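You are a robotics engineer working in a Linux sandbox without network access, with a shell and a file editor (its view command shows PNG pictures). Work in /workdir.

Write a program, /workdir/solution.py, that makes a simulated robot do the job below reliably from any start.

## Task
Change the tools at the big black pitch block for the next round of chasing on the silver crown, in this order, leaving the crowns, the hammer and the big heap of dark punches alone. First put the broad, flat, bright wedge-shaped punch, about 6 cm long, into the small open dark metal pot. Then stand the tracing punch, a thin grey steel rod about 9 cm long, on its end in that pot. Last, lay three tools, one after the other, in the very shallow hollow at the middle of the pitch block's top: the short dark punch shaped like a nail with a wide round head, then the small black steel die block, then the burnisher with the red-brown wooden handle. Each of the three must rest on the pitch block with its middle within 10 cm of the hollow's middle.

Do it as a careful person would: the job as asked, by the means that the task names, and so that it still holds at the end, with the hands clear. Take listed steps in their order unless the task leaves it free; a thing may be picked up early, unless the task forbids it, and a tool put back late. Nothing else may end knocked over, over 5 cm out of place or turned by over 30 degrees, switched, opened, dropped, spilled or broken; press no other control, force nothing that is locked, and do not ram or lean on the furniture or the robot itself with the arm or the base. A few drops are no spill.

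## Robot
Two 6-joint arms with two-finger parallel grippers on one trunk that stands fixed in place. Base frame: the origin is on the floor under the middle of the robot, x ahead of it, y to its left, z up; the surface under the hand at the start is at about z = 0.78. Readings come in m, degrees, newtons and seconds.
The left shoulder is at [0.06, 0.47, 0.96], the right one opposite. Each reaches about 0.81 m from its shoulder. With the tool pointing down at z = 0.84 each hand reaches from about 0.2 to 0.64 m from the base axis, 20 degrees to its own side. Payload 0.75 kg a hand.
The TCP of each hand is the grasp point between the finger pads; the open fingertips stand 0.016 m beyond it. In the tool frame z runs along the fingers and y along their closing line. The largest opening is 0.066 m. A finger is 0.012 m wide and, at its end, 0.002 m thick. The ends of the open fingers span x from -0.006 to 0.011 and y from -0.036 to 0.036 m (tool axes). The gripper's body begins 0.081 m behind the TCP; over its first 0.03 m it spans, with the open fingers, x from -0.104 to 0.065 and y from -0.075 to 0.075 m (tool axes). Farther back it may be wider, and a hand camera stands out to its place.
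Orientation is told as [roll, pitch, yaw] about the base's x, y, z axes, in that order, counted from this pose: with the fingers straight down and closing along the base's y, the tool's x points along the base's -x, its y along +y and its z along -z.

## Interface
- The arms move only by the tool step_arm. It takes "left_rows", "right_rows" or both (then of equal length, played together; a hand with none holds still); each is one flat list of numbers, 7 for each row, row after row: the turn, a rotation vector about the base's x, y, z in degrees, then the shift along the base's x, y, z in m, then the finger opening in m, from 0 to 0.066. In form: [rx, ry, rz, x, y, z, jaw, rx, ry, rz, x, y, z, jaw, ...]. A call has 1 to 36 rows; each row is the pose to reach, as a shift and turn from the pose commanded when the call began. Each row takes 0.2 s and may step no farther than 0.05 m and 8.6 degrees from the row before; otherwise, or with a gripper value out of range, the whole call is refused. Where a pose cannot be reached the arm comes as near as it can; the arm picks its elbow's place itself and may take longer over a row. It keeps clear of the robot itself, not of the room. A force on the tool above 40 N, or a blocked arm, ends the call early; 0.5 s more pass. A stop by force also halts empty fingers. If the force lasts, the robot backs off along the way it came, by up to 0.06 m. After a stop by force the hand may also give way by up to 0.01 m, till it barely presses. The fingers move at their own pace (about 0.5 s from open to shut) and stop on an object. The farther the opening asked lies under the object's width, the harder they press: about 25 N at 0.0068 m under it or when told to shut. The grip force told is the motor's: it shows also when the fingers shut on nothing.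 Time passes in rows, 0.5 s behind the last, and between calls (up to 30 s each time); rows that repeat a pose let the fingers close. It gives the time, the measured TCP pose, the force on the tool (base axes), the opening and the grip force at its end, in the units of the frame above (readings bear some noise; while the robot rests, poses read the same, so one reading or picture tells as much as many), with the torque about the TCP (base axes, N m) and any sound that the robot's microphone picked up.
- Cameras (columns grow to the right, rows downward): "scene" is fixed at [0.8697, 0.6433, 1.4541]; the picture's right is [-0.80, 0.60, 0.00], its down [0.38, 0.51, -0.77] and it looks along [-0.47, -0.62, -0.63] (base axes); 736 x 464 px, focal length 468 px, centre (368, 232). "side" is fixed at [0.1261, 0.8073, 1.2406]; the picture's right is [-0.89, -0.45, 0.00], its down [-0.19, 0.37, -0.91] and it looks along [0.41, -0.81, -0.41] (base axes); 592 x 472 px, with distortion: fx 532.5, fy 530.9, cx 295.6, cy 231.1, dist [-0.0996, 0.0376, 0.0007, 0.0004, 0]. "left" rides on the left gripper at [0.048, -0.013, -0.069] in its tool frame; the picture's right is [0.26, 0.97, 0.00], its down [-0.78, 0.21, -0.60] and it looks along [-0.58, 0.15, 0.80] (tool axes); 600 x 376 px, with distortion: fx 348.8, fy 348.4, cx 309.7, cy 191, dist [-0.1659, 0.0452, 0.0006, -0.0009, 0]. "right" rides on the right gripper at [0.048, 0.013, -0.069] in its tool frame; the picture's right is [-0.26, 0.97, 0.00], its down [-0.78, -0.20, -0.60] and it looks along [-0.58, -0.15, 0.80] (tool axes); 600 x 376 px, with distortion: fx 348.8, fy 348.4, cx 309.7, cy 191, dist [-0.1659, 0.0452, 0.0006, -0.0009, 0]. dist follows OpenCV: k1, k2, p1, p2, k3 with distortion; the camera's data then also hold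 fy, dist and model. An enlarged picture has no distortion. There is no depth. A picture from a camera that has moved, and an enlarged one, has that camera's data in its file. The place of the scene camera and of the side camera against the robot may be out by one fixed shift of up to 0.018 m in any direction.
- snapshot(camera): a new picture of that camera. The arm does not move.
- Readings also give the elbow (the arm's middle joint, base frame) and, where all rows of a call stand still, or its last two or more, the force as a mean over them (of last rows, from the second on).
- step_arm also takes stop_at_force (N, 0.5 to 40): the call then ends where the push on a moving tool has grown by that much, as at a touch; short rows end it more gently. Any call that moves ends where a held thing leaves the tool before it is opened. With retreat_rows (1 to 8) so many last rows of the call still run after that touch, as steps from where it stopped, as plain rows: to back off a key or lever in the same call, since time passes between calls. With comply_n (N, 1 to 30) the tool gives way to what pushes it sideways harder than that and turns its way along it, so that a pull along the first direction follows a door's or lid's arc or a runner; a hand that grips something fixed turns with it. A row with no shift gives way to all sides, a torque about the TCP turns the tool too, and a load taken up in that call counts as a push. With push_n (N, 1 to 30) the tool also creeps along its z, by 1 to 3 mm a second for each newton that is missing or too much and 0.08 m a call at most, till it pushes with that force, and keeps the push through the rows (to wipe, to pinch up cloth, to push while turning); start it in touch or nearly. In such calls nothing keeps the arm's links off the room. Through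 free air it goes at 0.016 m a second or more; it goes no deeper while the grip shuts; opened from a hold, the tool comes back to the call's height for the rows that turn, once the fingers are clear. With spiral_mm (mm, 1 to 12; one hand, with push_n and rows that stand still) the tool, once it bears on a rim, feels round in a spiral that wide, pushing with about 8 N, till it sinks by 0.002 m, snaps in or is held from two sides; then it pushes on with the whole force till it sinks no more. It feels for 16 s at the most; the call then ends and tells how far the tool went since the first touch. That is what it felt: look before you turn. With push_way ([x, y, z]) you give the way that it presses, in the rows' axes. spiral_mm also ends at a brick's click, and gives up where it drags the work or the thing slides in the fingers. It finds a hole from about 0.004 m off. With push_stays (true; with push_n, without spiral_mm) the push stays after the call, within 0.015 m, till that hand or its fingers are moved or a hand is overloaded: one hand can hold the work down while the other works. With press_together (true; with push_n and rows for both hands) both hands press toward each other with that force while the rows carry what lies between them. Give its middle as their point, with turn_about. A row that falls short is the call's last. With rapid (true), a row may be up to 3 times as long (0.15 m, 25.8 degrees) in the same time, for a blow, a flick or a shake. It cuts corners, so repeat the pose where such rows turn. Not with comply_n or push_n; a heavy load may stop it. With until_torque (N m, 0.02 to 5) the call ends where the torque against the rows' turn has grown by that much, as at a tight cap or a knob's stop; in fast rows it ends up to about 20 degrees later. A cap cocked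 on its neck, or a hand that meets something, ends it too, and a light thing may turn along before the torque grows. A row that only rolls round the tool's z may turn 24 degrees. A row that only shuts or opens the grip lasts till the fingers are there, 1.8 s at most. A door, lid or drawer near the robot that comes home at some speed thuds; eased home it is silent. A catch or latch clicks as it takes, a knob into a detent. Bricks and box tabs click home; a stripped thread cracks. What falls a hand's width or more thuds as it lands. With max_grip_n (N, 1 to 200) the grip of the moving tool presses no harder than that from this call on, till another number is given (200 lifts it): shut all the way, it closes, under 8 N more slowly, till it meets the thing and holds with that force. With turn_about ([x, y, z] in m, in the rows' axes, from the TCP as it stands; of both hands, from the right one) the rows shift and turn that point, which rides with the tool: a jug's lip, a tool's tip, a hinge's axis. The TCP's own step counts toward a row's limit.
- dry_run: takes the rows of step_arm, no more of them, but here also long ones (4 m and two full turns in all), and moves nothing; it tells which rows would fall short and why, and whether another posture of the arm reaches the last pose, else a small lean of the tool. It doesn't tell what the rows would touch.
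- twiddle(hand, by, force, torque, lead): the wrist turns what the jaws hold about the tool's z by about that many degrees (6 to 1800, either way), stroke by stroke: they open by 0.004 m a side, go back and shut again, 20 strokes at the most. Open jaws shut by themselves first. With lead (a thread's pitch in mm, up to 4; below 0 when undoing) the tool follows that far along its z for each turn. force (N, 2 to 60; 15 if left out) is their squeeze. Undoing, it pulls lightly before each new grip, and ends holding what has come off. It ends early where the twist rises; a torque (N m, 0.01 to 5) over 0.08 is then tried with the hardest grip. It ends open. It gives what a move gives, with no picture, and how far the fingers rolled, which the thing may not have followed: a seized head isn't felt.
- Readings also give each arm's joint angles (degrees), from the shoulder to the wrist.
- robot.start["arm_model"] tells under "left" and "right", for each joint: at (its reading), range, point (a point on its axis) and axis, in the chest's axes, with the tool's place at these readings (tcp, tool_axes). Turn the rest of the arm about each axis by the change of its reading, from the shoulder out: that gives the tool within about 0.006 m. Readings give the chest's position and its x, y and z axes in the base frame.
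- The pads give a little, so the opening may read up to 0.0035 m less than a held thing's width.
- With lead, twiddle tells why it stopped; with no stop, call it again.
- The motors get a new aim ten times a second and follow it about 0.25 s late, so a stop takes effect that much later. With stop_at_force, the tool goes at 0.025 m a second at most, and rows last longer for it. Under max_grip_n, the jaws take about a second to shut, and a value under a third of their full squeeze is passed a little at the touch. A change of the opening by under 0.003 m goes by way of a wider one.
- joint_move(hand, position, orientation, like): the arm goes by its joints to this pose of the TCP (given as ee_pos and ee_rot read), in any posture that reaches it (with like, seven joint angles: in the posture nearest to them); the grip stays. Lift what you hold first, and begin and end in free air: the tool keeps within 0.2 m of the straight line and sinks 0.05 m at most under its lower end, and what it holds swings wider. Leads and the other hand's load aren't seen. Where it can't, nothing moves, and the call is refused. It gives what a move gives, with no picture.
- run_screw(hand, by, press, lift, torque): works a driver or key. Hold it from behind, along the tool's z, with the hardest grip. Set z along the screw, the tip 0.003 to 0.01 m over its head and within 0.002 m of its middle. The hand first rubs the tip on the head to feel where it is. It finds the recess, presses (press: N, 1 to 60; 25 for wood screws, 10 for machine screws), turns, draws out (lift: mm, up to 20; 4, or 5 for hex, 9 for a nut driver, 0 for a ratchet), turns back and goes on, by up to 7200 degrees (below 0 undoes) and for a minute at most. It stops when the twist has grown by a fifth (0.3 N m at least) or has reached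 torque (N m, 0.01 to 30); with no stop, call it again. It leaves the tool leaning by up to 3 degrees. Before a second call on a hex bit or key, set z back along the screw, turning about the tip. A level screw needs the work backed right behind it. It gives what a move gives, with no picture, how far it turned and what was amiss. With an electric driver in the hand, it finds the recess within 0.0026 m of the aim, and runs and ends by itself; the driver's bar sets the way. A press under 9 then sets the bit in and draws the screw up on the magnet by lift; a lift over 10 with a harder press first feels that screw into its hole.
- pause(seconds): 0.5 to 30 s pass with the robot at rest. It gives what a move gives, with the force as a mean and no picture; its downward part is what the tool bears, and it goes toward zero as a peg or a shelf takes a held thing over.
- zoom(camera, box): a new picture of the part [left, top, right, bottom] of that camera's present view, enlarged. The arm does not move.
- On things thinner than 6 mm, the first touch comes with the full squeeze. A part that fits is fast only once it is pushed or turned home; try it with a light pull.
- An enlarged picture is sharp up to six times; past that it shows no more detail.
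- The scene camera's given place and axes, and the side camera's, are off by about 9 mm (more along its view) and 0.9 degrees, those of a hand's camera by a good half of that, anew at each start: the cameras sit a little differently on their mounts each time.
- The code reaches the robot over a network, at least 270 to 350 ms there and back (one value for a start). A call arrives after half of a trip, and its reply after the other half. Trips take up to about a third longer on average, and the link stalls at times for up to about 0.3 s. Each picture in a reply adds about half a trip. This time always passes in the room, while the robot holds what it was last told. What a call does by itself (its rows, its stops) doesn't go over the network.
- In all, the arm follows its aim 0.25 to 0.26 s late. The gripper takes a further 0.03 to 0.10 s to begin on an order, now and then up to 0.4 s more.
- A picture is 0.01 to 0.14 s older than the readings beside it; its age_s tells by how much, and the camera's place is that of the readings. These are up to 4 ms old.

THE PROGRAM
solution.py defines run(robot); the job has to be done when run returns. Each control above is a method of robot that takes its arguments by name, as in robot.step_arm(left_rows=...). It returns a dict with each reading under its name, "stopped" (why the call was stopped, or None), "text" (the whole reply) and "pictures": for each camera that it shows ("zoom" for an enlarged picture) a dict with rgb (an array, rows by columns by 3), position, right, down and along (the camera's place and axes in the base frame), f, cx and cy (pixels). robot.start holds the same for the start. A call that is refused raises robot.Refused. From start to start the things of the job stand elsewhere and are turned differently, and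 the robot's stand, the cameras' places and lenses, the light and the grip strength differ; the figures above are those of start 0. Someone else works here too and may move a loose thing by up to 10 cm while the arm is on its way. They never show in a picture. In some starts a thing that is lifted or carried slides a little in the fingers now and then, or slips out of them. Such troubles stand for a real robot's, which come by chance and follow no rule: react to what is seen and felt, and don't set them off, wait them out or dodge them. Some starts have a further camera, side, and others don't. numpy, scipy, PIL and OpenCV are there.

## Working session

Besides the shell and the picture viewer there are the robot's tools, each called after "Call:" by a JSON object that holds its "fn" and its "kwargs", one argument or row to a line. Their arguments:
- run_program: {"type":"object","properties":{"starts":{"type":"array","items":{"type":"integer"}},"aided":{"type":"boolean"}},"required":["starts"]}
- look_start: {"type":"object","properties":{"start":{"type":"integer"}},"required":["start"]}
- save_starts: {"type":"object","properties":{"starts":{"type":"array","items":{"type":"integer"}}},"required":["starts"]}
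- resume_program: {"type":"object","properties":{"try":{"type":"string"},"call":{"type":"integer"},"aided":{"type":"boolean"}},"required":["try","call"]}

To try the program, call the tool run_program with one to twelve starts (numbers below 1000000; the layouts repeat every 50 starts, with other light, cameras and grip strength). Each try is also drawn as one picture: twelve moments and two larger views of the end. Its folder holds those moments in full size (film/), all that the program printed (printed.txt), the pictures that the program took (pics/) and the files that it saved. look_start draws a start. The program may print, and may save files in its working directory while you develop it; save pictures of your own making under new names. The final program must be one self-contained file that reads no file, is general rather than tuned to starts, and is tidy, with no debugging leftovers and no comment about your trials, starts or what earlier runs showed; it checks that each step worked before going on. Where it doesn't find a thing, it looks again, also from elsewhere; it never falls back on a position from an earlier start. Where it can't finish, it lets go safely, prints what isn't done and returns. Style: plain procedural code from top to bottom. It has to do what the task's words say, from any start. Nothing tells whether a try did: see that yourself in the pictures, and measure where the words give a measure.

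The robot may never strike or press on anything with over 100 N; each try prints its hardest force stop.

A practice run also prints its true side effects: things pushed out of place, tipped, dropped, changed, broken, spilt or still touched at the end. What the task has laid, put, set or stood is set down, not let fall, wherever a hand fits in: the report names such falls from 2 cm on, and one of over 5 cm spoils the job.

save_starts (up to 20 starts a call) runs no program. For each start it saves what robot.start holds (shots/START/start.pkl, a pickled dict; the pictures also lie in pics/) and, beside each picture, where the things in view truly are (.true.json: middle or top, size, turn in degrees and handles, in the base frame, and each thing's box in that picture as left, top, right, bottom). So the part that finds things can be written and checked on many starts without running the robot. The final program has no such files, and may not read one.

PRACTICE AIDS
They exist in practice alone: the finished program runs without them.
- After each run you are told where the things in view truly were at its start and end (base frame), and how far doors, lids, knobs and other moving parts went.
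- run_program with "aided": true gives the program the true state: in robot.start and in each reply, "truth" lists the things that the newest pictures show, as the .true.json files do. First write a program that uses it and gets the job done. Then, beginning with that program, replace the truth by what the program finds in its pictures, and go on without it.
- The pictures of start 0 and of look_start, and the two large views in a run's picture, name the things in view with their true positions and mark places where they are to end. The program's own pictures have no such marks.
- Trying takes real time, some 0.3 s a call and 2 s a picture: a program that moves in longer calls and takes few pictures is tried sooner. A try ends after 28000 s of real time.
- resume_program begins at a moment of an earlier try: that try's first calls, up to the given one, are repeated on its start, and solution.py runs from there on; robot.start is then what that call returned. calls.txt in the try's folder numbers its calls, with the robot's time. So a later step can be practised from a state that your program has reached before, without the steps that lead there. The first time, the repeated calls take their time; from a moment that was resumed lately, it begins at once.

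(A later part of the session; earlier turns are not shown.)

Call:
{"fn": "run_program", "kwargs": {
  "starts": [2,9,7],
  "aided": true
}}

```text
start 2: the program ran to its end; ended at 256 s after 126 calls; force stops 0; side effects: none; picture: runs/017_start2/film.png
truly, at the start (base frame, m): broad punch middle [0.48, 0.03, 0.854], turned -90.0 degrees; punch pot middle [0.752, 0.311, 0.807], turned 152.0 degrees; tracing punch middle [0.44, -0.09, 0.854], turned -90.0 degrees; punch pot top [0.752, 0.311, 0.784], turned 152.0 degrees; doming punch middle [0.428, 0.357, 0.785], turned -106.0 degrees; pitch block hollow top [0.555, -0.028, 0.842], turned 90.0 degrees; steel die block middle [0.353, 0.272, 0.788], turned 26.0 degrees; burnisher middle [0.488, -0.557, 0.788], turned -123.0 degrees; pitch block middle [0.518, -0.027, 0.819], turned 90.0 degrees; silver offcut middle [0.544, 0.005, 0.843], turned 90.0 degrees; scale tare button middle [0.594, 0.485, 0.799], slid to -0.0 (shut 0.0, open 0.002); far left upper drawer middle [0.477, 0.345, 0.637], slid to 0.0 (shut 0.0, open 0.34)
truly, at the end (base frame, m): broad punch middle [0.768, 0.296, 0.813], turned -165.0 degrees; punch pot middle [0.752, 0.291, 0.807], turned 165.0 degrees; tracing punch middle [0.702, 0.348, 0.783], turned -43.0 degrees; punch pot top [0.752, 0.291, 0.784], turned 165.0 degrees; doming punch middle [0.428, 0.357, 0.785], turned -106.0 degrees; pitch block hollow top [0.555, -0.028, 0.842], turned 90.0 degrees; steel die block middle [0.353, 0.272, 0.788], turned 26.0 degrees; burnisher middle [0.488, -0.557, 0.788], turned -123.0 degrees; scale tare button middle [0.594, 0.485, 0.799], slid to -0.0 (shut 0.0, open 0.002); finished hollow crown middle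 [0.88, 0.31, 0.841], turned -90.0 degrees; scale middle [0.68, 0.54, 0.789], turned -90.0 degrees; felt buff middle [0.86, 0.425, 0.797], turned -20.0 degrees; polish tin lid middle [0.9, 0.54, 0.808], turned -90.0 degrees; polish tin middle [0.9, 0.54, 0.795], turned -90.0 degrees; far left upper drawer middle [0.477, 0.345, 0.637], slid to 0.0 (shut 0.0, open 0.34); silver crown middle [0.93, 0.11, 0.853], turned -90.0 degrees
truly, parts that move: scale tare button slides from 0 (shut) to 2 (open) mm: -0 at the start, -0 to -0 on the way, -0 at the end; far left upper drawer slides from 0 (shut) to 340 (open) mm: 0 at the start, 0 to 0 on the way, 0 at the end; middle left upper drawer slides from 0 (shut) to 340 (open) mm: 0 at the start, 0 to 0 on the way, 0 at the end; middle left lower drawer slides from 0 (shut) to 340 (open) mm: 0 at the start, 0 to 0 on the way, 0 at the end

start 9: the program ran to its end; ended at 326 s after 175 calls; force stops 0; side effects: tracer is still touched; picture: runs/017_start9/film.png
truly, at the start (base frame, m): broad punch middle [0.53, 0.03, 0.854], turned -90.0 degrees; punch pot middle [0.737, 0.381, 0.807], turned 176.0 degrees; tracing punch middle [0.49, -0.09, 0.854], turned -90.0 degrees; punch pot top [0.737, 0.381, 0.784], turned 176.0 degrees; doming punch middle [0.567, 0.323, 0.785], turned 107.0 degrees; pitch block hollow top [0.605, -0.028, 0.842], turned 90.0 degrees; steel die block middle [0.434, 0.338, 0.788], turned -99.0 degrees; burnisher middle [0.538, -0.394, 0.788], turned -171.0 degrees; pitch block middle [0.568, -0.027, 0.819], turned 90.0 degrees
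truly, at the end (base frame, m): broad punch middle [0.754, 0.386, 0.814], turned -162.0 degrees; punch pot middle [0.737, 0.381, 0.807], turned 176.0 degrees; tracing punch middle [0.716, 0.371, 0.855], turned 22.0 degrees; punch pot top [0.737, 0.381, 0.784], turned 176.0 degrees; doming punch middle [0.567, 0.323, 0.785], turned 107.0 degrees; pitch block hollow top [0.605, -0.028, 0.842], turned 90.0 degrees; steel die block middle [0.434, 0.338, 0.788], turned -99.0 degrees; burnisher middle [0.538, -0.394, 0.788], turned -171.0 degrees; scale tare button middle [0.644, 0.485, 0.799], slid to -0.0 (shut 0.0, open 0.002); scale middle [0.73, 0.54, 0.789], turned -90.0 degrees; felt buff middle [0.91, 0.425, 0.797], turned -20.0 degrees; finished hollow crown middle [0.93, 0.31, 0.841], turned -90.0 degrees; scrap tin lid middle [1.08, 0.43, 0.838], turned -90.0 degrees; silver crown middle [0.98, 0.11, 0.853], turned -90.0 degrees; scrap tin middle [1.08, 0.43, 0.81], turned -90.0 degrees; silver offering plate middle [0.98, 0.11, 0.788], turned -90.0 degrees
truly, parts that move: scale tare button slides from 0 (shut) to 2 (open) mm: -0 at the start, -0 to -0 on the way, -0 at the end; middle left upper drawer slides from 0 (shut) to 340 (open) mm: 0 at the start, 0 to 0 on the way, 0 at the end; far left upper drawer slides from 0 (shut) to 340 (open) mm: 0 at the start, 0 to 0 on the way, 0 at the end

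start 7: the program ran to its end; ended at 293 s after 115 calls; force stops 0; side effects: none; picture: runs/017_start7/film.png
truly, at the start (base frame, m): broad punch middle [0.48, 0.13, 0.854], turned -90.0 degrees; punch pot middle [0.76, 0.397, 0.807], turned 105.0 degrees; tracing punch middle [0.44, 0.01, 0.854], turned -90.0 degrees; punch pot top [0.76, 0.397, 0.784], turned 105.0 degrees; doming punch middle [0.532, 0.448, 0.785], turned 94.0 degrees; pitch block hollow top [0.555, 0.072, 0.842], turned 90.0 degrees; steel die block middle [0.397, 0.409, 0.788], turned 1.0 degrees; burnisher middle [0.508, -0.485, 0.788], turned -66.0 degrees; pitch block middle [0.518, 0.073, 0.819], turned 90.0 degrees
truly, at the end (base frame, m): broad punch middle [0.778, 0.391, 0.814], turned 161.0 degrees; punch pot middle [0.76, 0.397, 0.807], turned 105.0 degrees; tracing punch middle [0.44, 0.01, 0.854], turned -90.0 degrees; punch pot top [0.76, 0.397, 0.784], turned 105.0 degrees; doming punch middle [0.532, 0.448, 0.785], turned 94.0 degrees; pitch block hollow top [0.555, 0.072, 0.842], turned 90.0 degrees; steel die block middle [0.397, 0.409, 0.788], turned 1.0 degrees; burnisher middle [0.508, -0.485, 0.788], turned -66.0 degrees; pointed punch middle [0.725, -0.681, 0.782], turned 134.0 degrees; green plastic cap middle [0.772, -0.615, 0.785], turned -111.0 degrees; pointed punch middle [0.73, -0.68, 0.782], turned 135.0 degrees; liner punch middle [0.754, -0.659, 0.783], turned 162.0 degrees; round punch middle [0.787, -0.579, 0.782], turned -99.0 degrees; liner punch middle [0.775, -0.641, 0.783], turned -113.0 degrees; round punch middle [0.796, -0.581, 0.784], turned -97.0 degrees; round punch middle [0.784, -0.64, 0.785], turned -99.0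 degrees
truly, parts that move: scale tare button slides from 0 (shut) to 2 (open) mm: -0 at the start, -0 to -0 on the way, -0 at the end; far left upper drawer slides from 0 (shut) to 340 (open) mm: 0 at the start, 0 to 0 on the way, 0 at the end
Traceback (most recent call last):
  File "solution.py", line 1159, in run
    try: _run(W())
         ~~~~^^^^^
  File "solution.py", line 1061, in run
    STANCES[name]=(0.0205,6.5);plan=plan_standing(job,arm,arm.held);carry(job,arm,*pot_view_pose(plan.pos,plan.axes));see(job,take_view(arm),'pot')
                                                          ^^^^^^^^
AttributeError: 'NoneType' object has no attribute 'held'
```

```bash
cd /workdir && for s in 2 9 7; do grep -E 'TRIAL|no p|Error|STOP' runs/017_start$s/trace.txt | cut -c7-250 | sed 's/=> [^=]*broad/broad/'; done
```

```text
 0 (0.0205, 6.5, '') True way 170 tilt 52: r23 a170 z824 y5 t96 => r24 a173 z824 y17 t99 hand [0.1 0.  0.3] broad [0.768, 0.312, 0.813] 68 pot [0.751, 0.311]
 1 (0.019, 7.5, '') True way 160 tilt 51: r37 a128 z820 y13 t92 => r76 a131 z783 y-43 t178 hand [ 0.2 -0.5  0.7] broad [0.768, 0.296, 0.813] 68 pot [0.752, 0.291]
 0 (0.0205, 6.5, '') True way 200 tilt 46: r23 a-157 z824 y33 t96 => r24 a-161 z824 y18 t99 hand [-0.9 -0.  -0.4] broad [0.754, 0.386, 0.814] 70 pot [0.737, 0.381]
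 1 (0.019, 7.5, '') True way 200 tilt 45: r22 a-162 z824 y37 t97 => r24 a-161 z824 y30 t100 hand [-0.9 -0.6 -1.4] broad [0.754, 0.386, 0.814] 70 pot [0.737, 0.381]
 2 (0.022, 5, '') True way 200 tilt 40: r23 a-160 z824 y21 t95 => r25 a-159 z824 y22 t98 hand [-0.  -0.2  0.4] broad [0.754, 0.386, 0.814] 70 pot [0.737, 0.381]
 3 (0.0205, 6.5, '') True way 200 tilt 38: r23 a-157 z824 y19 t97 => r24 a-158 z823 y21 t104 hand [-0.6 -0.6 -0.5] broad [0.754, 0.386, 0.814] 70 pot [0.737, 0.381]
 4 (0.019, 7.5, '') True way 200 tilt 32: r20 a-153 z824 y20 t98 => r23 a-149 z823 y36 t105 hand [-0.2 -0.   0.4] broad [0.754, 0.386, 0.814] 70 pot [0.737, 0.381]
n
uteError: 'NoneType' object has no attribute 'held'
```

```bash
cd /workdir && ls && wc -l src/*.py && cat tools/build.sh
```

```text
R.pkl
exp
obs.pkl
pics
runs
shots
solution.py
src
start0
tools
view
  172 src/a_motion.py
  307 src/b_vision.py
  134 src/c_plan.py
  175 src/d_scene.py
  257 src/e_job.py
 1045 total
#!/bin/bash
cd /workdir; cat src/*.py > solution.py
[ -n "$1" ] && cat exp/$1.py >> solution.py
python -c "import ast;ast.parse(open('solution.py').read())" && wc -l solution.py
```

```bash
cd /workdir && cat src/a_motion.py
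```

```text
"""Changes the chasing tools at the pitch block: two punches into the pot, three tools into the hollow."""
from types import SimpleNamespace

import cv2
import numpy as np
from scipy import ndimage
from scipy.optimize import least_squares, minimize
from scipy.spatial import cKDTree
from scipy.spatial.transform import Rotation

UP = np.array([0.0, 0.0, 1.0])
TOOL_DOWN = np.diag([-1.0, 1.0, -1.0])
TOOL_AHEAD = np.array([[0.0, 0.0, 1.0], [0.0, 1.0, 0.0], [-1.0, 0.0, 0.0]])
JOINT_LOW = np.array([-120.0, 12.0, 16.0, -125.0, 14.0, -168.0])
JOINT_HIGH = np.array([120.0, 150.0, 150.0, 125.0, 119.0, 168.0])
JAW_OPEN = 0.066
FINGERTIP = np.array([0.0025, 0.0, 0.016])


# ---------------------------------------------------------------- arms

def turn(names, *degrees):
    """Rotation matrices for turns about the named axes, each about the axis as turned so far."""
    result = np.eye(3)
    for name, angle in zip(names, degrees):
        i = "xyz".index(name)
        j, k = (i + 1) % 3, (i + 2) % 3
        cos, sin = np.cos(np.radians(angle)), np.sin(np.radians(angle))
        step = np.zeros(np.shape(angle) + (3, 3))
        step[..., i, i], step[..., j, j], step[..., k, k], step[..., k, j], step[..., j, k] = 1, cos, cos, sin, -sin
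        result = result @ step
    return result


def turned(axes, vectors):
    return (axes @ np.asarray(vectors)[..., None])[..., 0]


def back(axes):
    return np.swapaxes(axes, -1, -2)


def length(vectors):
    return np.linalg.norm(vectors, axis=-1)


def combinations(*choices):
    return [grid.ravel() for grid in np.meshgrid(*choices, indexing="ij")]


def tool_axes(heading, tilt, roll=0.0):
    """Fingers tilted from straight down toward a heading, then rolled about themselves."""
    return turn("zyz", heading, -np.asarray(tilt), roll) @ TOOL_DOWN


def forward(arm, q):
    """TCP and tool axes for the angles q = (heading, upper arm's rise, elbow's bend, forearm roll, wrist pitch, roll)."""
    upper = turn("zy", q[..., 0], -q[..., 1])
    fore = upper @ turn("y", q[..., 2])
    axes = fore @ turn("xyx", q[..., 3], q[..., 4], q[..., 5]) @ TOOL_AHEAD
    return arm.shoulder + arm.links[0] * upper[..., 0] + arm.links[1] * fore[..., 0] + arm.links[2] * axes[..., 2], axes


def inverse(arm, pos, axes):
    """The angles that reach these poses with the elbow up and the wrist bent down."""
    upper, fore, hand = arm.links
    wrist = pos - hand * axes[..., 2] - arm.shoulder
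    span = length(wrist)
    heading = np.degrees(np.arctan2(wrist[..., 1], wrist[..., 0]))
    bend = np.arccos(np.clip((span ** 2 - upper ** 2 - fore ** 2) / (2 * upper * fore), -1, 1))
    rise = np.degrees(np.arcsin(wrist[..., 2] / span) + np.arctan2(fore * np.sin(bend), upper + fore * np.cos(bend)))
    bend = np.degrees(bend)
    m = back(turn("zy", heading, bend - rise)) @ axes @ TOOL_AHEAD.T
    wrist_angles = np.degrees([np.arctan2(m[..., 1, 0], -m[..., 2, 0]), np.arccos(np.clip(m[..., 0, 0], -1, 1)),
                               np.arctan2(m[..., 0, 1], m[..., 0, 2])])
    return np.stack([heading, rise, bend, *wrist_angles], -1)


def joint_margin(q):
    return np.minimum(q - JOINT_LOW, JOINT_HIGH - q).min(-1)


def make_arm(robot, name):
    """An arm's state. Its errors are six joint offsets, then the turn and the shift of its camera; calibrate finds them."""
    model, pic = robot.start["arm_model"][name], robot.start["pictures"][name]
    shoulder, elbow, wrist = (np.array(model["point"][i]) for i in (1, 3, 5))
    arm = SimpleNamespace(robot=robot, name=name, side=1 if name == "left" else -1, shoulder=shoulder + robot.start["chest position"],
                          links=length([elbow - shoulder, wrist - elbow, model["tcp"] - wrist]), errors=np.zeros(12),
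                          jaw=JAW_OPEN, held=None)
    read_arm(arm, robot.start)
    arm.camera_axes = arm.axes.T @ np.array([pic["right"], pic["down"], pic["along"]]).T
    arm.camera_told = arm.axes.T @ (pic["position"] - arm.pos)
    arm.camera_pos = arm.camera_told
    command_present_pose(arm)
    return arm


def read_arm(arm, reply):
    axes = turn("zyx", *reply[arm.name + "_ee_rot"][::-1]) @ TOOL_DOWN
    arm.told = inverse(arm, np.array(reply[arm.name + "_ee_pos"]), axes)
    arm.width = reply[arm.name + "_grip_width"]
    arm.push = reply[arm.name + "_ft_force"][2]
    correct_arm(arm)


def correct_arm(arm):
    arm.q = arm.told + arm.errors[:6]
    arm.pos, arm.axes = forward(arm, arm.q)


def command_present_pose(arm):
    """Rows count from the pose last commanded, so that pose has to be a known one."""
    arm.sent = arm.told.copy()
    pos, axes = forward(arm, arm.sent)
    angles = Rotation.from_matrix(axes @ TOOL_DOWN).as_euler("xyz", degrees=True)
    read_arm(arm, arm.robot.joint_move(hand=arm.name, position=pos.tolist(), orientation=angles.tolist()))


def send(arm, aims, jaw):
    """Plays joint aims as rows. Returns whether all of them ran."""
    for first in range(0, len(aims), 36):
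        part = aims[first:first + 36]
        (pos, axes), (from_pos, from_axes) = forward(arm, part), forward(arm, arm.sent)
        spin = Rotation.from_matrix(axes @ from_axes.T).as_rotvec(degrees=True)
        rows = np.c_[spin, pos - from_pos, np.full(len(pos), jaw)]
        reply = arm.robot.step_arm(**{arm.name + "_rows": rows.ravel().tolist()})
        read_arm(arm, reply)
        arm.jaw, arm.sent = jaw, part[-1]
        if reply["stopped"] or any("out of reach" in key for key in reply):
            print("The %s arm stopped: %s" % (arm.name, reply["stopped"] or "out of reach"))
            command_present_pose(arm)
            return False
    return True


def friction_lead(arm, q, way):
    """How far each joint's aim must lie ahead of it for it to move the given way, in degrees."""
    reach = length((forward(arm, q)[0] - arm.shoulder)[:2])
    return np.where(way > 0, [0.14, 0.05 + 4.3 * reach, 0.0, 0.15, 0.3, 0.15], [-0.14, reach - 0.4, -0.75, -0.25, -0.45, -0.15])


def follow(arm, path, jaw=None, step=0.035):
    """Runs through joint angles in rows of at most one step, making up for the joints' friction."""
    aims, at = [arm.sent], arm.q
    for q in path:
        moving = np.abs(q - at) > 0.1
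        aims.append(np.where(moving, q - arm.errors[:6] + friction_lead(arm, q, q - at), aims[-1]))
        at = np.where(moving, q, at)
    aims = np.array(aims)
    pos, axes = forward(arm, aims)
    spin = np.degrees(Rotation.from_matrix(axes[1:] @ back(axes[:-1])).magnitude())
    cost = np.max([length(np.diff(pos, axis=0)) / step, spin / 7.0, np.abs(np.diff(aims, axis=0)).max(1) / 9.0], 0)
    time = np.r_[0, np.cumsum(cost + 1e-6)]
    ticks = np.linspace(0, time[-1], int(time[-1]) + 2)[1:]
    rows = np.array([np.interp(ticks, time, aims[:, j]) for j in range(6)]).T
    return send(arm, np.r_[rows, rows[-1:]], arm.jaw if jaw is None else jaw)


def go_straight(arm, pos, axes, jaw=None, step=0.02):
    share = np.linspace(0, 1, 11)[1:, None]
    spin = Rotation.from_matrix(axes @ arm.axes.T).as_rotvec()
    path = inverse(arm, arm.pos + share * (pos - arm.pos), Rotation.from_rotvec(share * spin).as_matrix() @ arm.axes)
    return follow(arm, np.clip(path, JOINT_LOW - 4, JOINT_HIGH + 4), jaw, step)


def set_jaw(arm, jaw):
    return send(arm, np.array([arm.sent] * 4), jaw)


def relax(arm):
    """Aims every joint at the middle of its friction, so that the hand stays where it is when its load changes."""
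    send(arm, (arm.told + (friction_lead(arm, arm.q, np.ones(6)) + friction_lead(arm, arm.q, -np.ones(6))) / 2)[None], arm.jaw)
```

```bash
cd /workdir && cat src/b_vision.py
```

```text
# ---------------------------------------------------------------- shapes

BENCH = 0.78
HOLLOW = 0.843
BLOCK_TOP = 0.851
POT_RADIUS, POT_HEIGHT, POT_DEPTH = 0.031, 0.055, 0.051
ROUND = [(1, 0.2), (0.85, 0.57), (0.57, 0.85), (0.2, 1)]
SQUARE = [(1, 0.65), (0.75, 1)]
BLOCK_RADII = np.array([201, 200, 196, 194, 196, 200, 206, 215, 226, 240, 259, 274, 270, 254, 245, 243, 246, 254, 262,
                        274, 290, 304, 308, 301, 290, 276, 264, 238, 208, 196, 199, 207, 207, 206, 205, 204, 201]) / 1000
BLOCK_INSETS, BLOCK_LEVELS = np.array([0, 0.0005, 0.005, 0.016, 0.034, 0.06]), np.array([BENCH, 0.803, 0.815, 0.83, 0.841, BLOCK_TOP])


def loft(sections, corners, droop=0.0):
    """A lying tool's surface as rings of points, from (place along it, half width, half height) in mm; its tip is at +x."""
    ring = np.array([(a * y, b * z) for y, z in corners for a in (-1, 1) for b in (-1, 1)])
    rings = np.array([np.c_[np.full(len(ring), x), ring * (w, h)] for x, w, h in sections]) / 1000
    return rings @ turn("y", droop).T


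def pot_rings():
    """The pot's outside about the middle of its rim."""
    rim = turn("z", np.arange(0, 360, 10))[:, :, 0] * (POT_RADIUS + 0.002)
    return np.array([rim, rim - POT_HEIGHT * UP])


def block_rings():
    """The pitch block as upright sections that run outward from the middle of its hollow."""
    radii = np.c_[BLOCK_RADII[:, None] - BLOCK_INSETS, np.zeros(len(BLOCK_RADII))]
    spokes = turn("z", np.linspace(0, 360, len(BLOCK_RADII)))[:, None, :, 0]
    return spokes * radii[..., None] + np.r_[BLOCK_LEVELS, HOLLOW][:, None] * UP


SHAPES = {
    "pot": pot_rings(),
    "broad punch": loft([(-31, 6, 2.5), (-29, 9.5, 4.5), (-27, 7.5, 3), (-3, 6.8, 3), (12, 8.6, 2), (31, 9.3, 0.7)], SQUARE, 2),
    "tracing punch": loft([(-40, 3, 2.5), (-38, 5.3, 4.5), (-35, 4, 3), (15, 3.9, 3), (40, 3, 1)], SQUARE, 2),
    "nail punch": loft([(-14.5, 2, 2), (-12.8, 5.5, 5.5), (-10.5, 7.6, 7.6), (-7.5, 3.5, 3.5), (5, 3.5, 3.5), (14.5, 1.7, 1.7)], ROUND, 12),
    "die block": loft([(-11.5, 8.3, 6.8), (-10.3, 9.5, 8), (10.3, 9.5, 8), (11.5, 8.3, 6.8)], SQUARE),
    "burnisher": loft([(-78.5, 5, 5), (-73, 10, 10), (-48, 10, 10), (2, 7, 7)], ROUND, 3),
}


def placed(rings, pose):
    """Points of a shape at pose = (x, y, z, yaw); the pose of a leaning punch also tells how steeply its tip points down."""
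    return rings @ turn("zy", *pose[3:]).T + pose[:3]


def inside_block(block, points):
    """How far points lie inside the block's outline, seen from above; below zero outside it."""
    offset = points[..., :2] - block[:2]
    angle = np.degrees(np.arctan2(offset[..., 1], offset[..., 0])) - block[3]
    return np.interp(angle % 360, np.linspace(0, 360, len(BLOCK_RADII)), BLOCK_RADII) - length(offset)


def in_hollow(block, points):
    return (np.abs((points[..., :2] - block[:2]) @ turn("z", block[3])[:2, :2]) < (0.045, 0.085)).all(-1)


def ground(block, points):
    """The height of the bench or the block under points."""
    if block is None:
        return np.full(points.shape[:-1], BENCH)
    return np.where(in_hollow(block, points), HOLLOW, np.interp(inside_block(block, points), BLOCK_INSETS, BLOCK_LEVELS))


# ---------------------------------------------------------------- pictures

def take_view(arm):
    return make_view(arm, arm.robot.snapshot(camera=arm.name)["pictures"][arm.name])


def make_view(arm, pic):
    """A hand camera's picture with the joint readings that go with it."""
    axes = np.array([pic["right"], pic["down"], pic["along"]]).T @ arm.camera_axes.T
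    view = SimpleNamespace(arm=arm, told=inverse(arm, pic["position"] - axes @ arm.camera_told, axes), jaw=arm.width,
                           rgb=pic["rgb"].astype(np.float32), dist=np.array(pic["dist"]) * [1, 1, 0, 0, 0],
                           matrix=np.array([[pic["f"], 0, pic["cx"] - 0.5], [0, pic["fy"], pic["cy"] - 0.5], [0, 0, 1]]))
    correct_view(view)
    return view


def camera_pose(arm, told, errors):
    pos, axes = forward(arm, told + errors[:6])
    return pos + axes @ (arm.camera_pos + errors[9:] / 1000), axes @ turn("xyz", *errors[6:9]) @ arm.camera_axes


def correct_view(view):
    """Brings a view's camera pose up to date with the calibration, and masks the fingers out."""
    view.pos, view.axes = camera_pose(view.arm, view.told, view.arm.errors)
    pos, axes = forward(view.arm, view.told + view.arm.errors[:6])
    hidden = sum(fill(project(view, pos + finger_rings(view.jaw, side) @ axes.T), view.rgb.shape[:2]) for side in (-1, 1))
    view.clear = 1 - cv2.dilate((hidden > 0).astype(np.float32), disc(6))


def finger_rings(jaw, side):
    return FINGERTIP + np.array([[(x * (0.005 + 0.25 * b), side * (jaw / 2 + y * (0.002 + 0.45 * b)), -b) for x in (-1, 1) for y in (0, 1)]
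                                 for b in np.arange(0, 0.075, 0.01)])


def project(view, points):
    """Pixels of points; those behind or far beside the camera land outside the picture."""
    local = (points - view.pos) @ view.axes
    flat = np.clip(local[..., :2] / np.maximum(local[..., 2:], 1e-6), -3, 3)
    r2 = np.minimum((flat ** 2).sum(-1, keepdims=True), 2.0)
    return flat * (1 + view.dist[0] * r2 + view.dist[1] * r2 ** 2) * np.diag(view.matrix)[:2] + view.matrix[:2, 2]


def onto(view, points, z):
    """Where the camera's lines of sight through these points meet a level plane."""
    return view.pos[:2] + (points[..., :2] - view.pos[:2]) * (z - view.pos[2]) / (points[..., 2:] - view.pos[2])


def sample(view, image, points):
    return cv2.remap(image, project(view, points).astype(np.float32), None, cv2.INTER_LINEAR)


def level_grid(centre, half, z, cell):
    steps = np.arange(-half, half, cell)
    return np.stack(np.broadcast_arrays(centre[0] + steps, centre[1] + steps[:, None], z), -1)


def disc(radius):
    size = 2 * max(int(round(radius)), 1) + 1
    return cv2.getStructuringElement(cv2.MORPH_ELLIPSE, (size, size))


def fill(rings, size):
    """The silhouette of a shape whose rings are given in pixels."""
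    fine = (np.clip(rings, -3000, 3000) * 2 + 0.5) * 16
    canvas = np.zeros(np.multiply(size, 2), np.uint8)
    for pair in np.concatenate([fine[:-1], fine[1:]], 1).astype(np.int32):
        cv2.fillConvexPoly(canvas, cv2.convexHull(pair), 255, cv2.LINE_8, 4)
    return cv2.resize(canvas, tuple(size[::-1]), interpolation=cv2.INTER_AREA).astype(np.float32) / 255


def lightness(view):
    """Brightness as a share of the bench's."""
    grey = view.rgb.mean(-1)
    return grey / max(float(np.percentile(grey, 95)), 140.0)


def cue(view, name, on_block):
    """How much each pixel looks like the thing: red for the handle, darker than the bench, or yellower than the pitch."""
    red, green, blue = np.moveaxis(np.log(view.rgb + 8), -1, 0)
    if name == "burnisher":
        return (red - green) / 0.4
    if on_block:
        return ((red + green) / 2 - blue) / 0.1
    return -np.maximum(lightness(view), 0.42) / 0.5


def likeness(shape, image):
    """The correlation of a silhouette with a cue, lessened where the cue's contrast is faint."""
    if len(shape) < 20:
        return 0.0
    shape, image = shape - shape.mean(), image - image.mean()
    return float(shape @ image / (np.sqrt((shape @ shape) * (image @ image + 0.012 * len(image))) + 1e-9))


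def fit_silhouette(view, image, shape_at, start, steps, cost=lambda values: 0.0):
    """Varies the values that place a shape till it covers the cue best.

    The result tells the likeness, the values, the share of the shape's place that is in sight, and the likeness
    over wider surroundings, which is low where the match is only a piece of something larger.
    """
    points = shape_at(start)
    band = min(0.005 * view.matrix[0, 0] / length(points.mean((0, 1)) - view.pos), 12)
    pixels = project(view, points).reshape(-1, 2)
    low = np.clip(pixels.min(0) - 3 * band - 4, -40, 700).astype(int)
    size = (np.clip(pixels.max(0) + 3 * band + 4, -39, 701).astype(int) - low)[::-1]
    image, clear = (cv2.warpAffine(a, np.c_[np.eye(2), -low], tuple(size[::-1].tolist())) for a in (image, view.clear))
    draw = lambda values: fill(project(view, shape_at(values)) - low, size)
    around = lambda shape, width: cv2.dilate(shape, disc(width)) > 0.5
    near = around(draw(start), band) & (clear > 0.99)
    result = minimize(lambda values: cost(values) - likeness(draw(values)[near], image[near]), start, method="Nelder-Mead",
                      options=dict(initial_simplex=np.r_[[start], start + steps], maxfev=25 * len(start), xatol=1, fatol=4e-4))
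    shape = draw(result.x)
    wide = around(shape, 2.5 * band) & (clear > 0.99)
    return SimpleNamespace(score=-result.fun, pose=result.x, seen=clear[around(shape, band / 2)].sum() / max(around(shape, band / 2).sum(), 1),
                           alone=likeness(shape[wide], image[wide]), view=view)


def likely_poses(view, image, rings, grid, allowed, count):
    """The best matches of a lying shape's silhouette on a level grid, over all yaws."""
    weight = ((sample(view, view.clear, grid) > 0.99) & allowed & (length(grid - view.pos) < 0.6)).astype(np.float32)
    if weight.sum() < 50:
        return []
    plan, cell, middle = sample(view, image, grid) * weight, grid[0, 1, 0] - grid[0, 0, 0], np.median(grid[weight > 0], 0)
    offset = (rings[..., 0].max() + rings[..., 0].min()) / 2 * np.array([1, 0, 0])
    best, yaws = np.zeros_like(plan), np.zeros_like(plan)
    for yaw in np.arange(0, 180, min(0.8 / np.ptp(rings[..., 0]), 30)):
        outline = (onto(view, placed(rings - offset, np.r_[middle, yaw]), middle[2]) - middle[:2]) / cell
        half = int(min(np.abs(outline).max(), 70) + 0.005 / cell) + 1
        shape = fill(outline + half, (2 * half + 1,) * 2)
        near = cv2.dilate((shape > 0.3).astype(np.float32), disc(0.005 / cell))
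        count_near, count_in, sum_near, sum_in, squares = (
            cv2.filter2D(a, -1, b, borderType=cv2.BORDER_CONSTANT) + 1e-3
            for a, b in ((weight, near), (weight, shape), (plan, near), (plan, shape), (plan * plan, near)))
        spread = (count_in - count_in ** 2 / count_near) * (squares - sum_near ** 2 / count_near + 0.012 * count_near)
        score = (sum_in - count_in * sum_near / count_near) / np.sqrt(np.maximum(spread, 1e-3))
        score = np.where((count_in > 0.7 * shape.sum()) & (count_near > 0.6 * near.sum()), score, 0)
        yaws, best = np.where(score > best, yaw, yaws), np.maximum(score, best)
    peaks = np.argwhere((best == ndimage.maximum_filter(best, int(0.04 / cell))) & (best > 0.35))
    peaks = sorted(map(tuple, peaks), key=lambda peak: -best[peak])[:count]
    return [[np.r_[grid[peak] - turn("z", yaw) @ offset, yaw] for yaw in (yaws[peak], yaws[peak] + 180)] for peak in peaks]


def fit_lying(view, image, name, starts):
    """Fits a lying thing from the better of some starting poses."""
    rings, z = SHAPES[name], starts[0][2]

    def refine(pose):
        steps = np.array([[0.002, 0, 0, 0], [0, 0.002, 0, 0], [*(pose[:3] - view.pos) * 0.03, 0], [0, 0, 0, 0.25 / np.ptp(rings[..., 0])]])
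        return fit_silhouette(view, image, lambda p: placed(rings, p), pose, steps, lambda p: (max(abs(p[2] - z) - 0.014, 0) / 0.03) ** 2)

    return refine(max(map(refine, starts), key=lambda match: match.score).pose)


def fit_rim(view, middle):
    """Fits the inner edge of the pot's rim. Returns the share of it that was found, and its middle."""
    spokes = turn("z", np.arange(0, 360, 4))[:, :, 0]
    light = cv2.GaussianBlur(np.log(view.rgb.mean(-1) + 10), (0, 0), 0.6)
    z = middle[2]
    for reach in (0.006, 0.004, 0.003):
        points = middle + spokes[:, None] * (POT_RADIUS + np.arange(-reach, reach, 0.0002))[:, None]
        rise = ndimage.gaussian_filter1d(sample(view, light, points), 1.5, axis=1, order=1, mode="nearest")
        first = np.argmax((rise > 0.55 * rise.max(1, keepdims=True)) & (rise >= np.roll(rise, -1, 1)), 1)
        seen = (sample(view, view.clear, points).min(1) > 0.99) & (rise.max(1) > 0.012)
        if seen.sum() < 15:
            return 0.0, middle
        edge = points[np.arange(len(spokes)), first][seen]
        misses = lambda m: length(onto(view, edge, m[2]) - m[:2]) - POT_RADIUS
        middle = least_squares(lambda m: np.r_[misses(m), (m[2] - z) * 0.02], middle, loss="cauchy", f_scale=0.0004).x
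    return np.sum(np.abs(misses(middle)) < 0.0009) / len(spokes), middle


def detect(block, view, name, on_block, centre, half):
    """The matches of a thing within a square of the bench or of the block's top."""
    rings, wide = SHAPES[name], half > 0.08
    z = (BLOCK_TOP if on_block else BENCH) - rings[..., 2].min()
    grid = level_grid(centre, half + 0.6 * np.ptp(rings[..., 0]), z, 0.002 if wide else 0.0012)
    inside = -np.ones(grid.shape[:2]) if block is None else inside_block(block, grid)
    image = cue(view, name, on_block)
    matches = []
    for starts in likely_poses(view, image, rings, grid, inside > (0.025 if wide else 0.005) if on_block else inside < 0.01, 3 if wide else 2):
        if name == "die block":
            starts[1][3] -= 90
        match = fit_lying(view, image, name, starts[:1] if name == "pot" else starts)
        if name == "pot" and match.score > 0.5:
            match.alone, match.pose[:3] = fit_rim(view, match.pose[:3])
        matches.append(match)
    return matches


def find_fingertips(arm, views):
    """Places the camera against the fingertips, which are the pixels that stay dark in all of the open hand's views."""
    grey = np.max([view.rgb.mean(-1) for view in views], 0)
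    pixels = np.stack(np.indices(grey.shape)[::-1], -1).reshape(-1, 1, 2).astype(np.float32)
    flat = cv2.undistortPoints(pixels, views[0].matrix, views[0].dist).reshape(grey.shape + (2,))
    sight = np.dstack([flat, np.ones_like(grey)]) @ arm.camera_axes.T
    sight /= sight[..., 2:]
    labels, _ = ndimage.label(grey < 0.55 * np.percentile(grey, 85))
    tips = []
    for side, corner in ((-1, labels[-100:, :100]), (1, labels[-100:, -100:])):
        finger = sight[labels == np.bincount(corner.ravel(), minlength=2)[1:].argmax() + 1]
        tips.append(finger[np.argmax(finger[:, 0] - 0.5 * side * finger[:, 1])])
    found = FINGERTIP + (0.005, 0, 0) - np.mean(tips, 0) * views[0].jaw / max(tips[1][1] - tips[0][1], 0.01)
    if length(found - arm.camera_told) < 0.014:
        arm.camera_pos = found
    for view in views:
        correct_view(view)


def find_block(views, block=None):
    """Fits the block's outline to the dark parts of the views. Returns the middle of its hollow and its yaw as a pose."""
    darks = [np.tanh((0.55 - lightness(view)) * 8) for view in views]
    if block is None:
        grid, around = level_grid((0.55, 0), 0.6, 0.81, 0.006), level_grid((0, 0), 0.363, 0.81, 0.006)
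        weights = [sample(view, view.clear, grid) / length(grid - view.pos) ** 4 for view in views]
        plan = sum(sample(view, dark, grid) * w for view, dark, w in zip(views, darks, weights)) / (sum(weights) + 2)
        matches = []
        for yaw in range(0, 360, 6):
            inside = inside_block(np.array([0, 0, 0, yaw]), around)
            score = cv2.filter2D(plan, -1, np.sign(inside) * (np.abs(inside) < 0.03), borderType=cv2.BORDER_CONSTANT)
            matches.append((score.max(), *grid.reshape(-1, 3)[score.argmax(), :2], 0, yaw))
        block = np.array(max(matches)[1:])
    rings = block_rings()
    for band in (12, 6):
        draw = lambda view, pose: fill(project(view, placed(rings, pose)) / 2, np.array(view.clear.shape) // 2)
        edges = [(cv2.morphologyEx(draw(view, block), cv2.MORPH_GRADIENT, disc(band)) > 0.5) & (view.clear[::2, ::2] > 0) for view in views]
        misfit = lambda p: -sum(draw(view, np.insert(p, 2, 0))[edge] @ dark[::2, ::2][edge] for view, edge, dark in zip(views, edges, darks))
        start = np.delete(block, 2)
        block = np.insert(minimize(misfit, start, method="Nelder-Mead", options=dict(
            initial_simplex=np.r_[[start], start + np.diag([0.006, 0.006, 2])], maxfev=60)).x, 2, 0)
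    return block


def find_specks(block, views):
    """Points of the small bright things that lie in and around the hollow."""
    grid = level_grid(block, 0.1, HOLLOW, 0.001)
    shine = [cv2.dilate(cv2.morphologyEx(sample(view, np.log(view.rgb[..., :2].mean(-1) + 20), grid), cv2.MORPH_TOPHAT, disc(5)), disc(3))
             for view in views]
    shine = np.ma.masked_array(shine, [sample(view, view.clear, grid) < 0.99 for view in views])
    return grid[(np.ma.median(shine, 0).filled(0) > 0.58) & in_hollow(block, grid)][::8]
```

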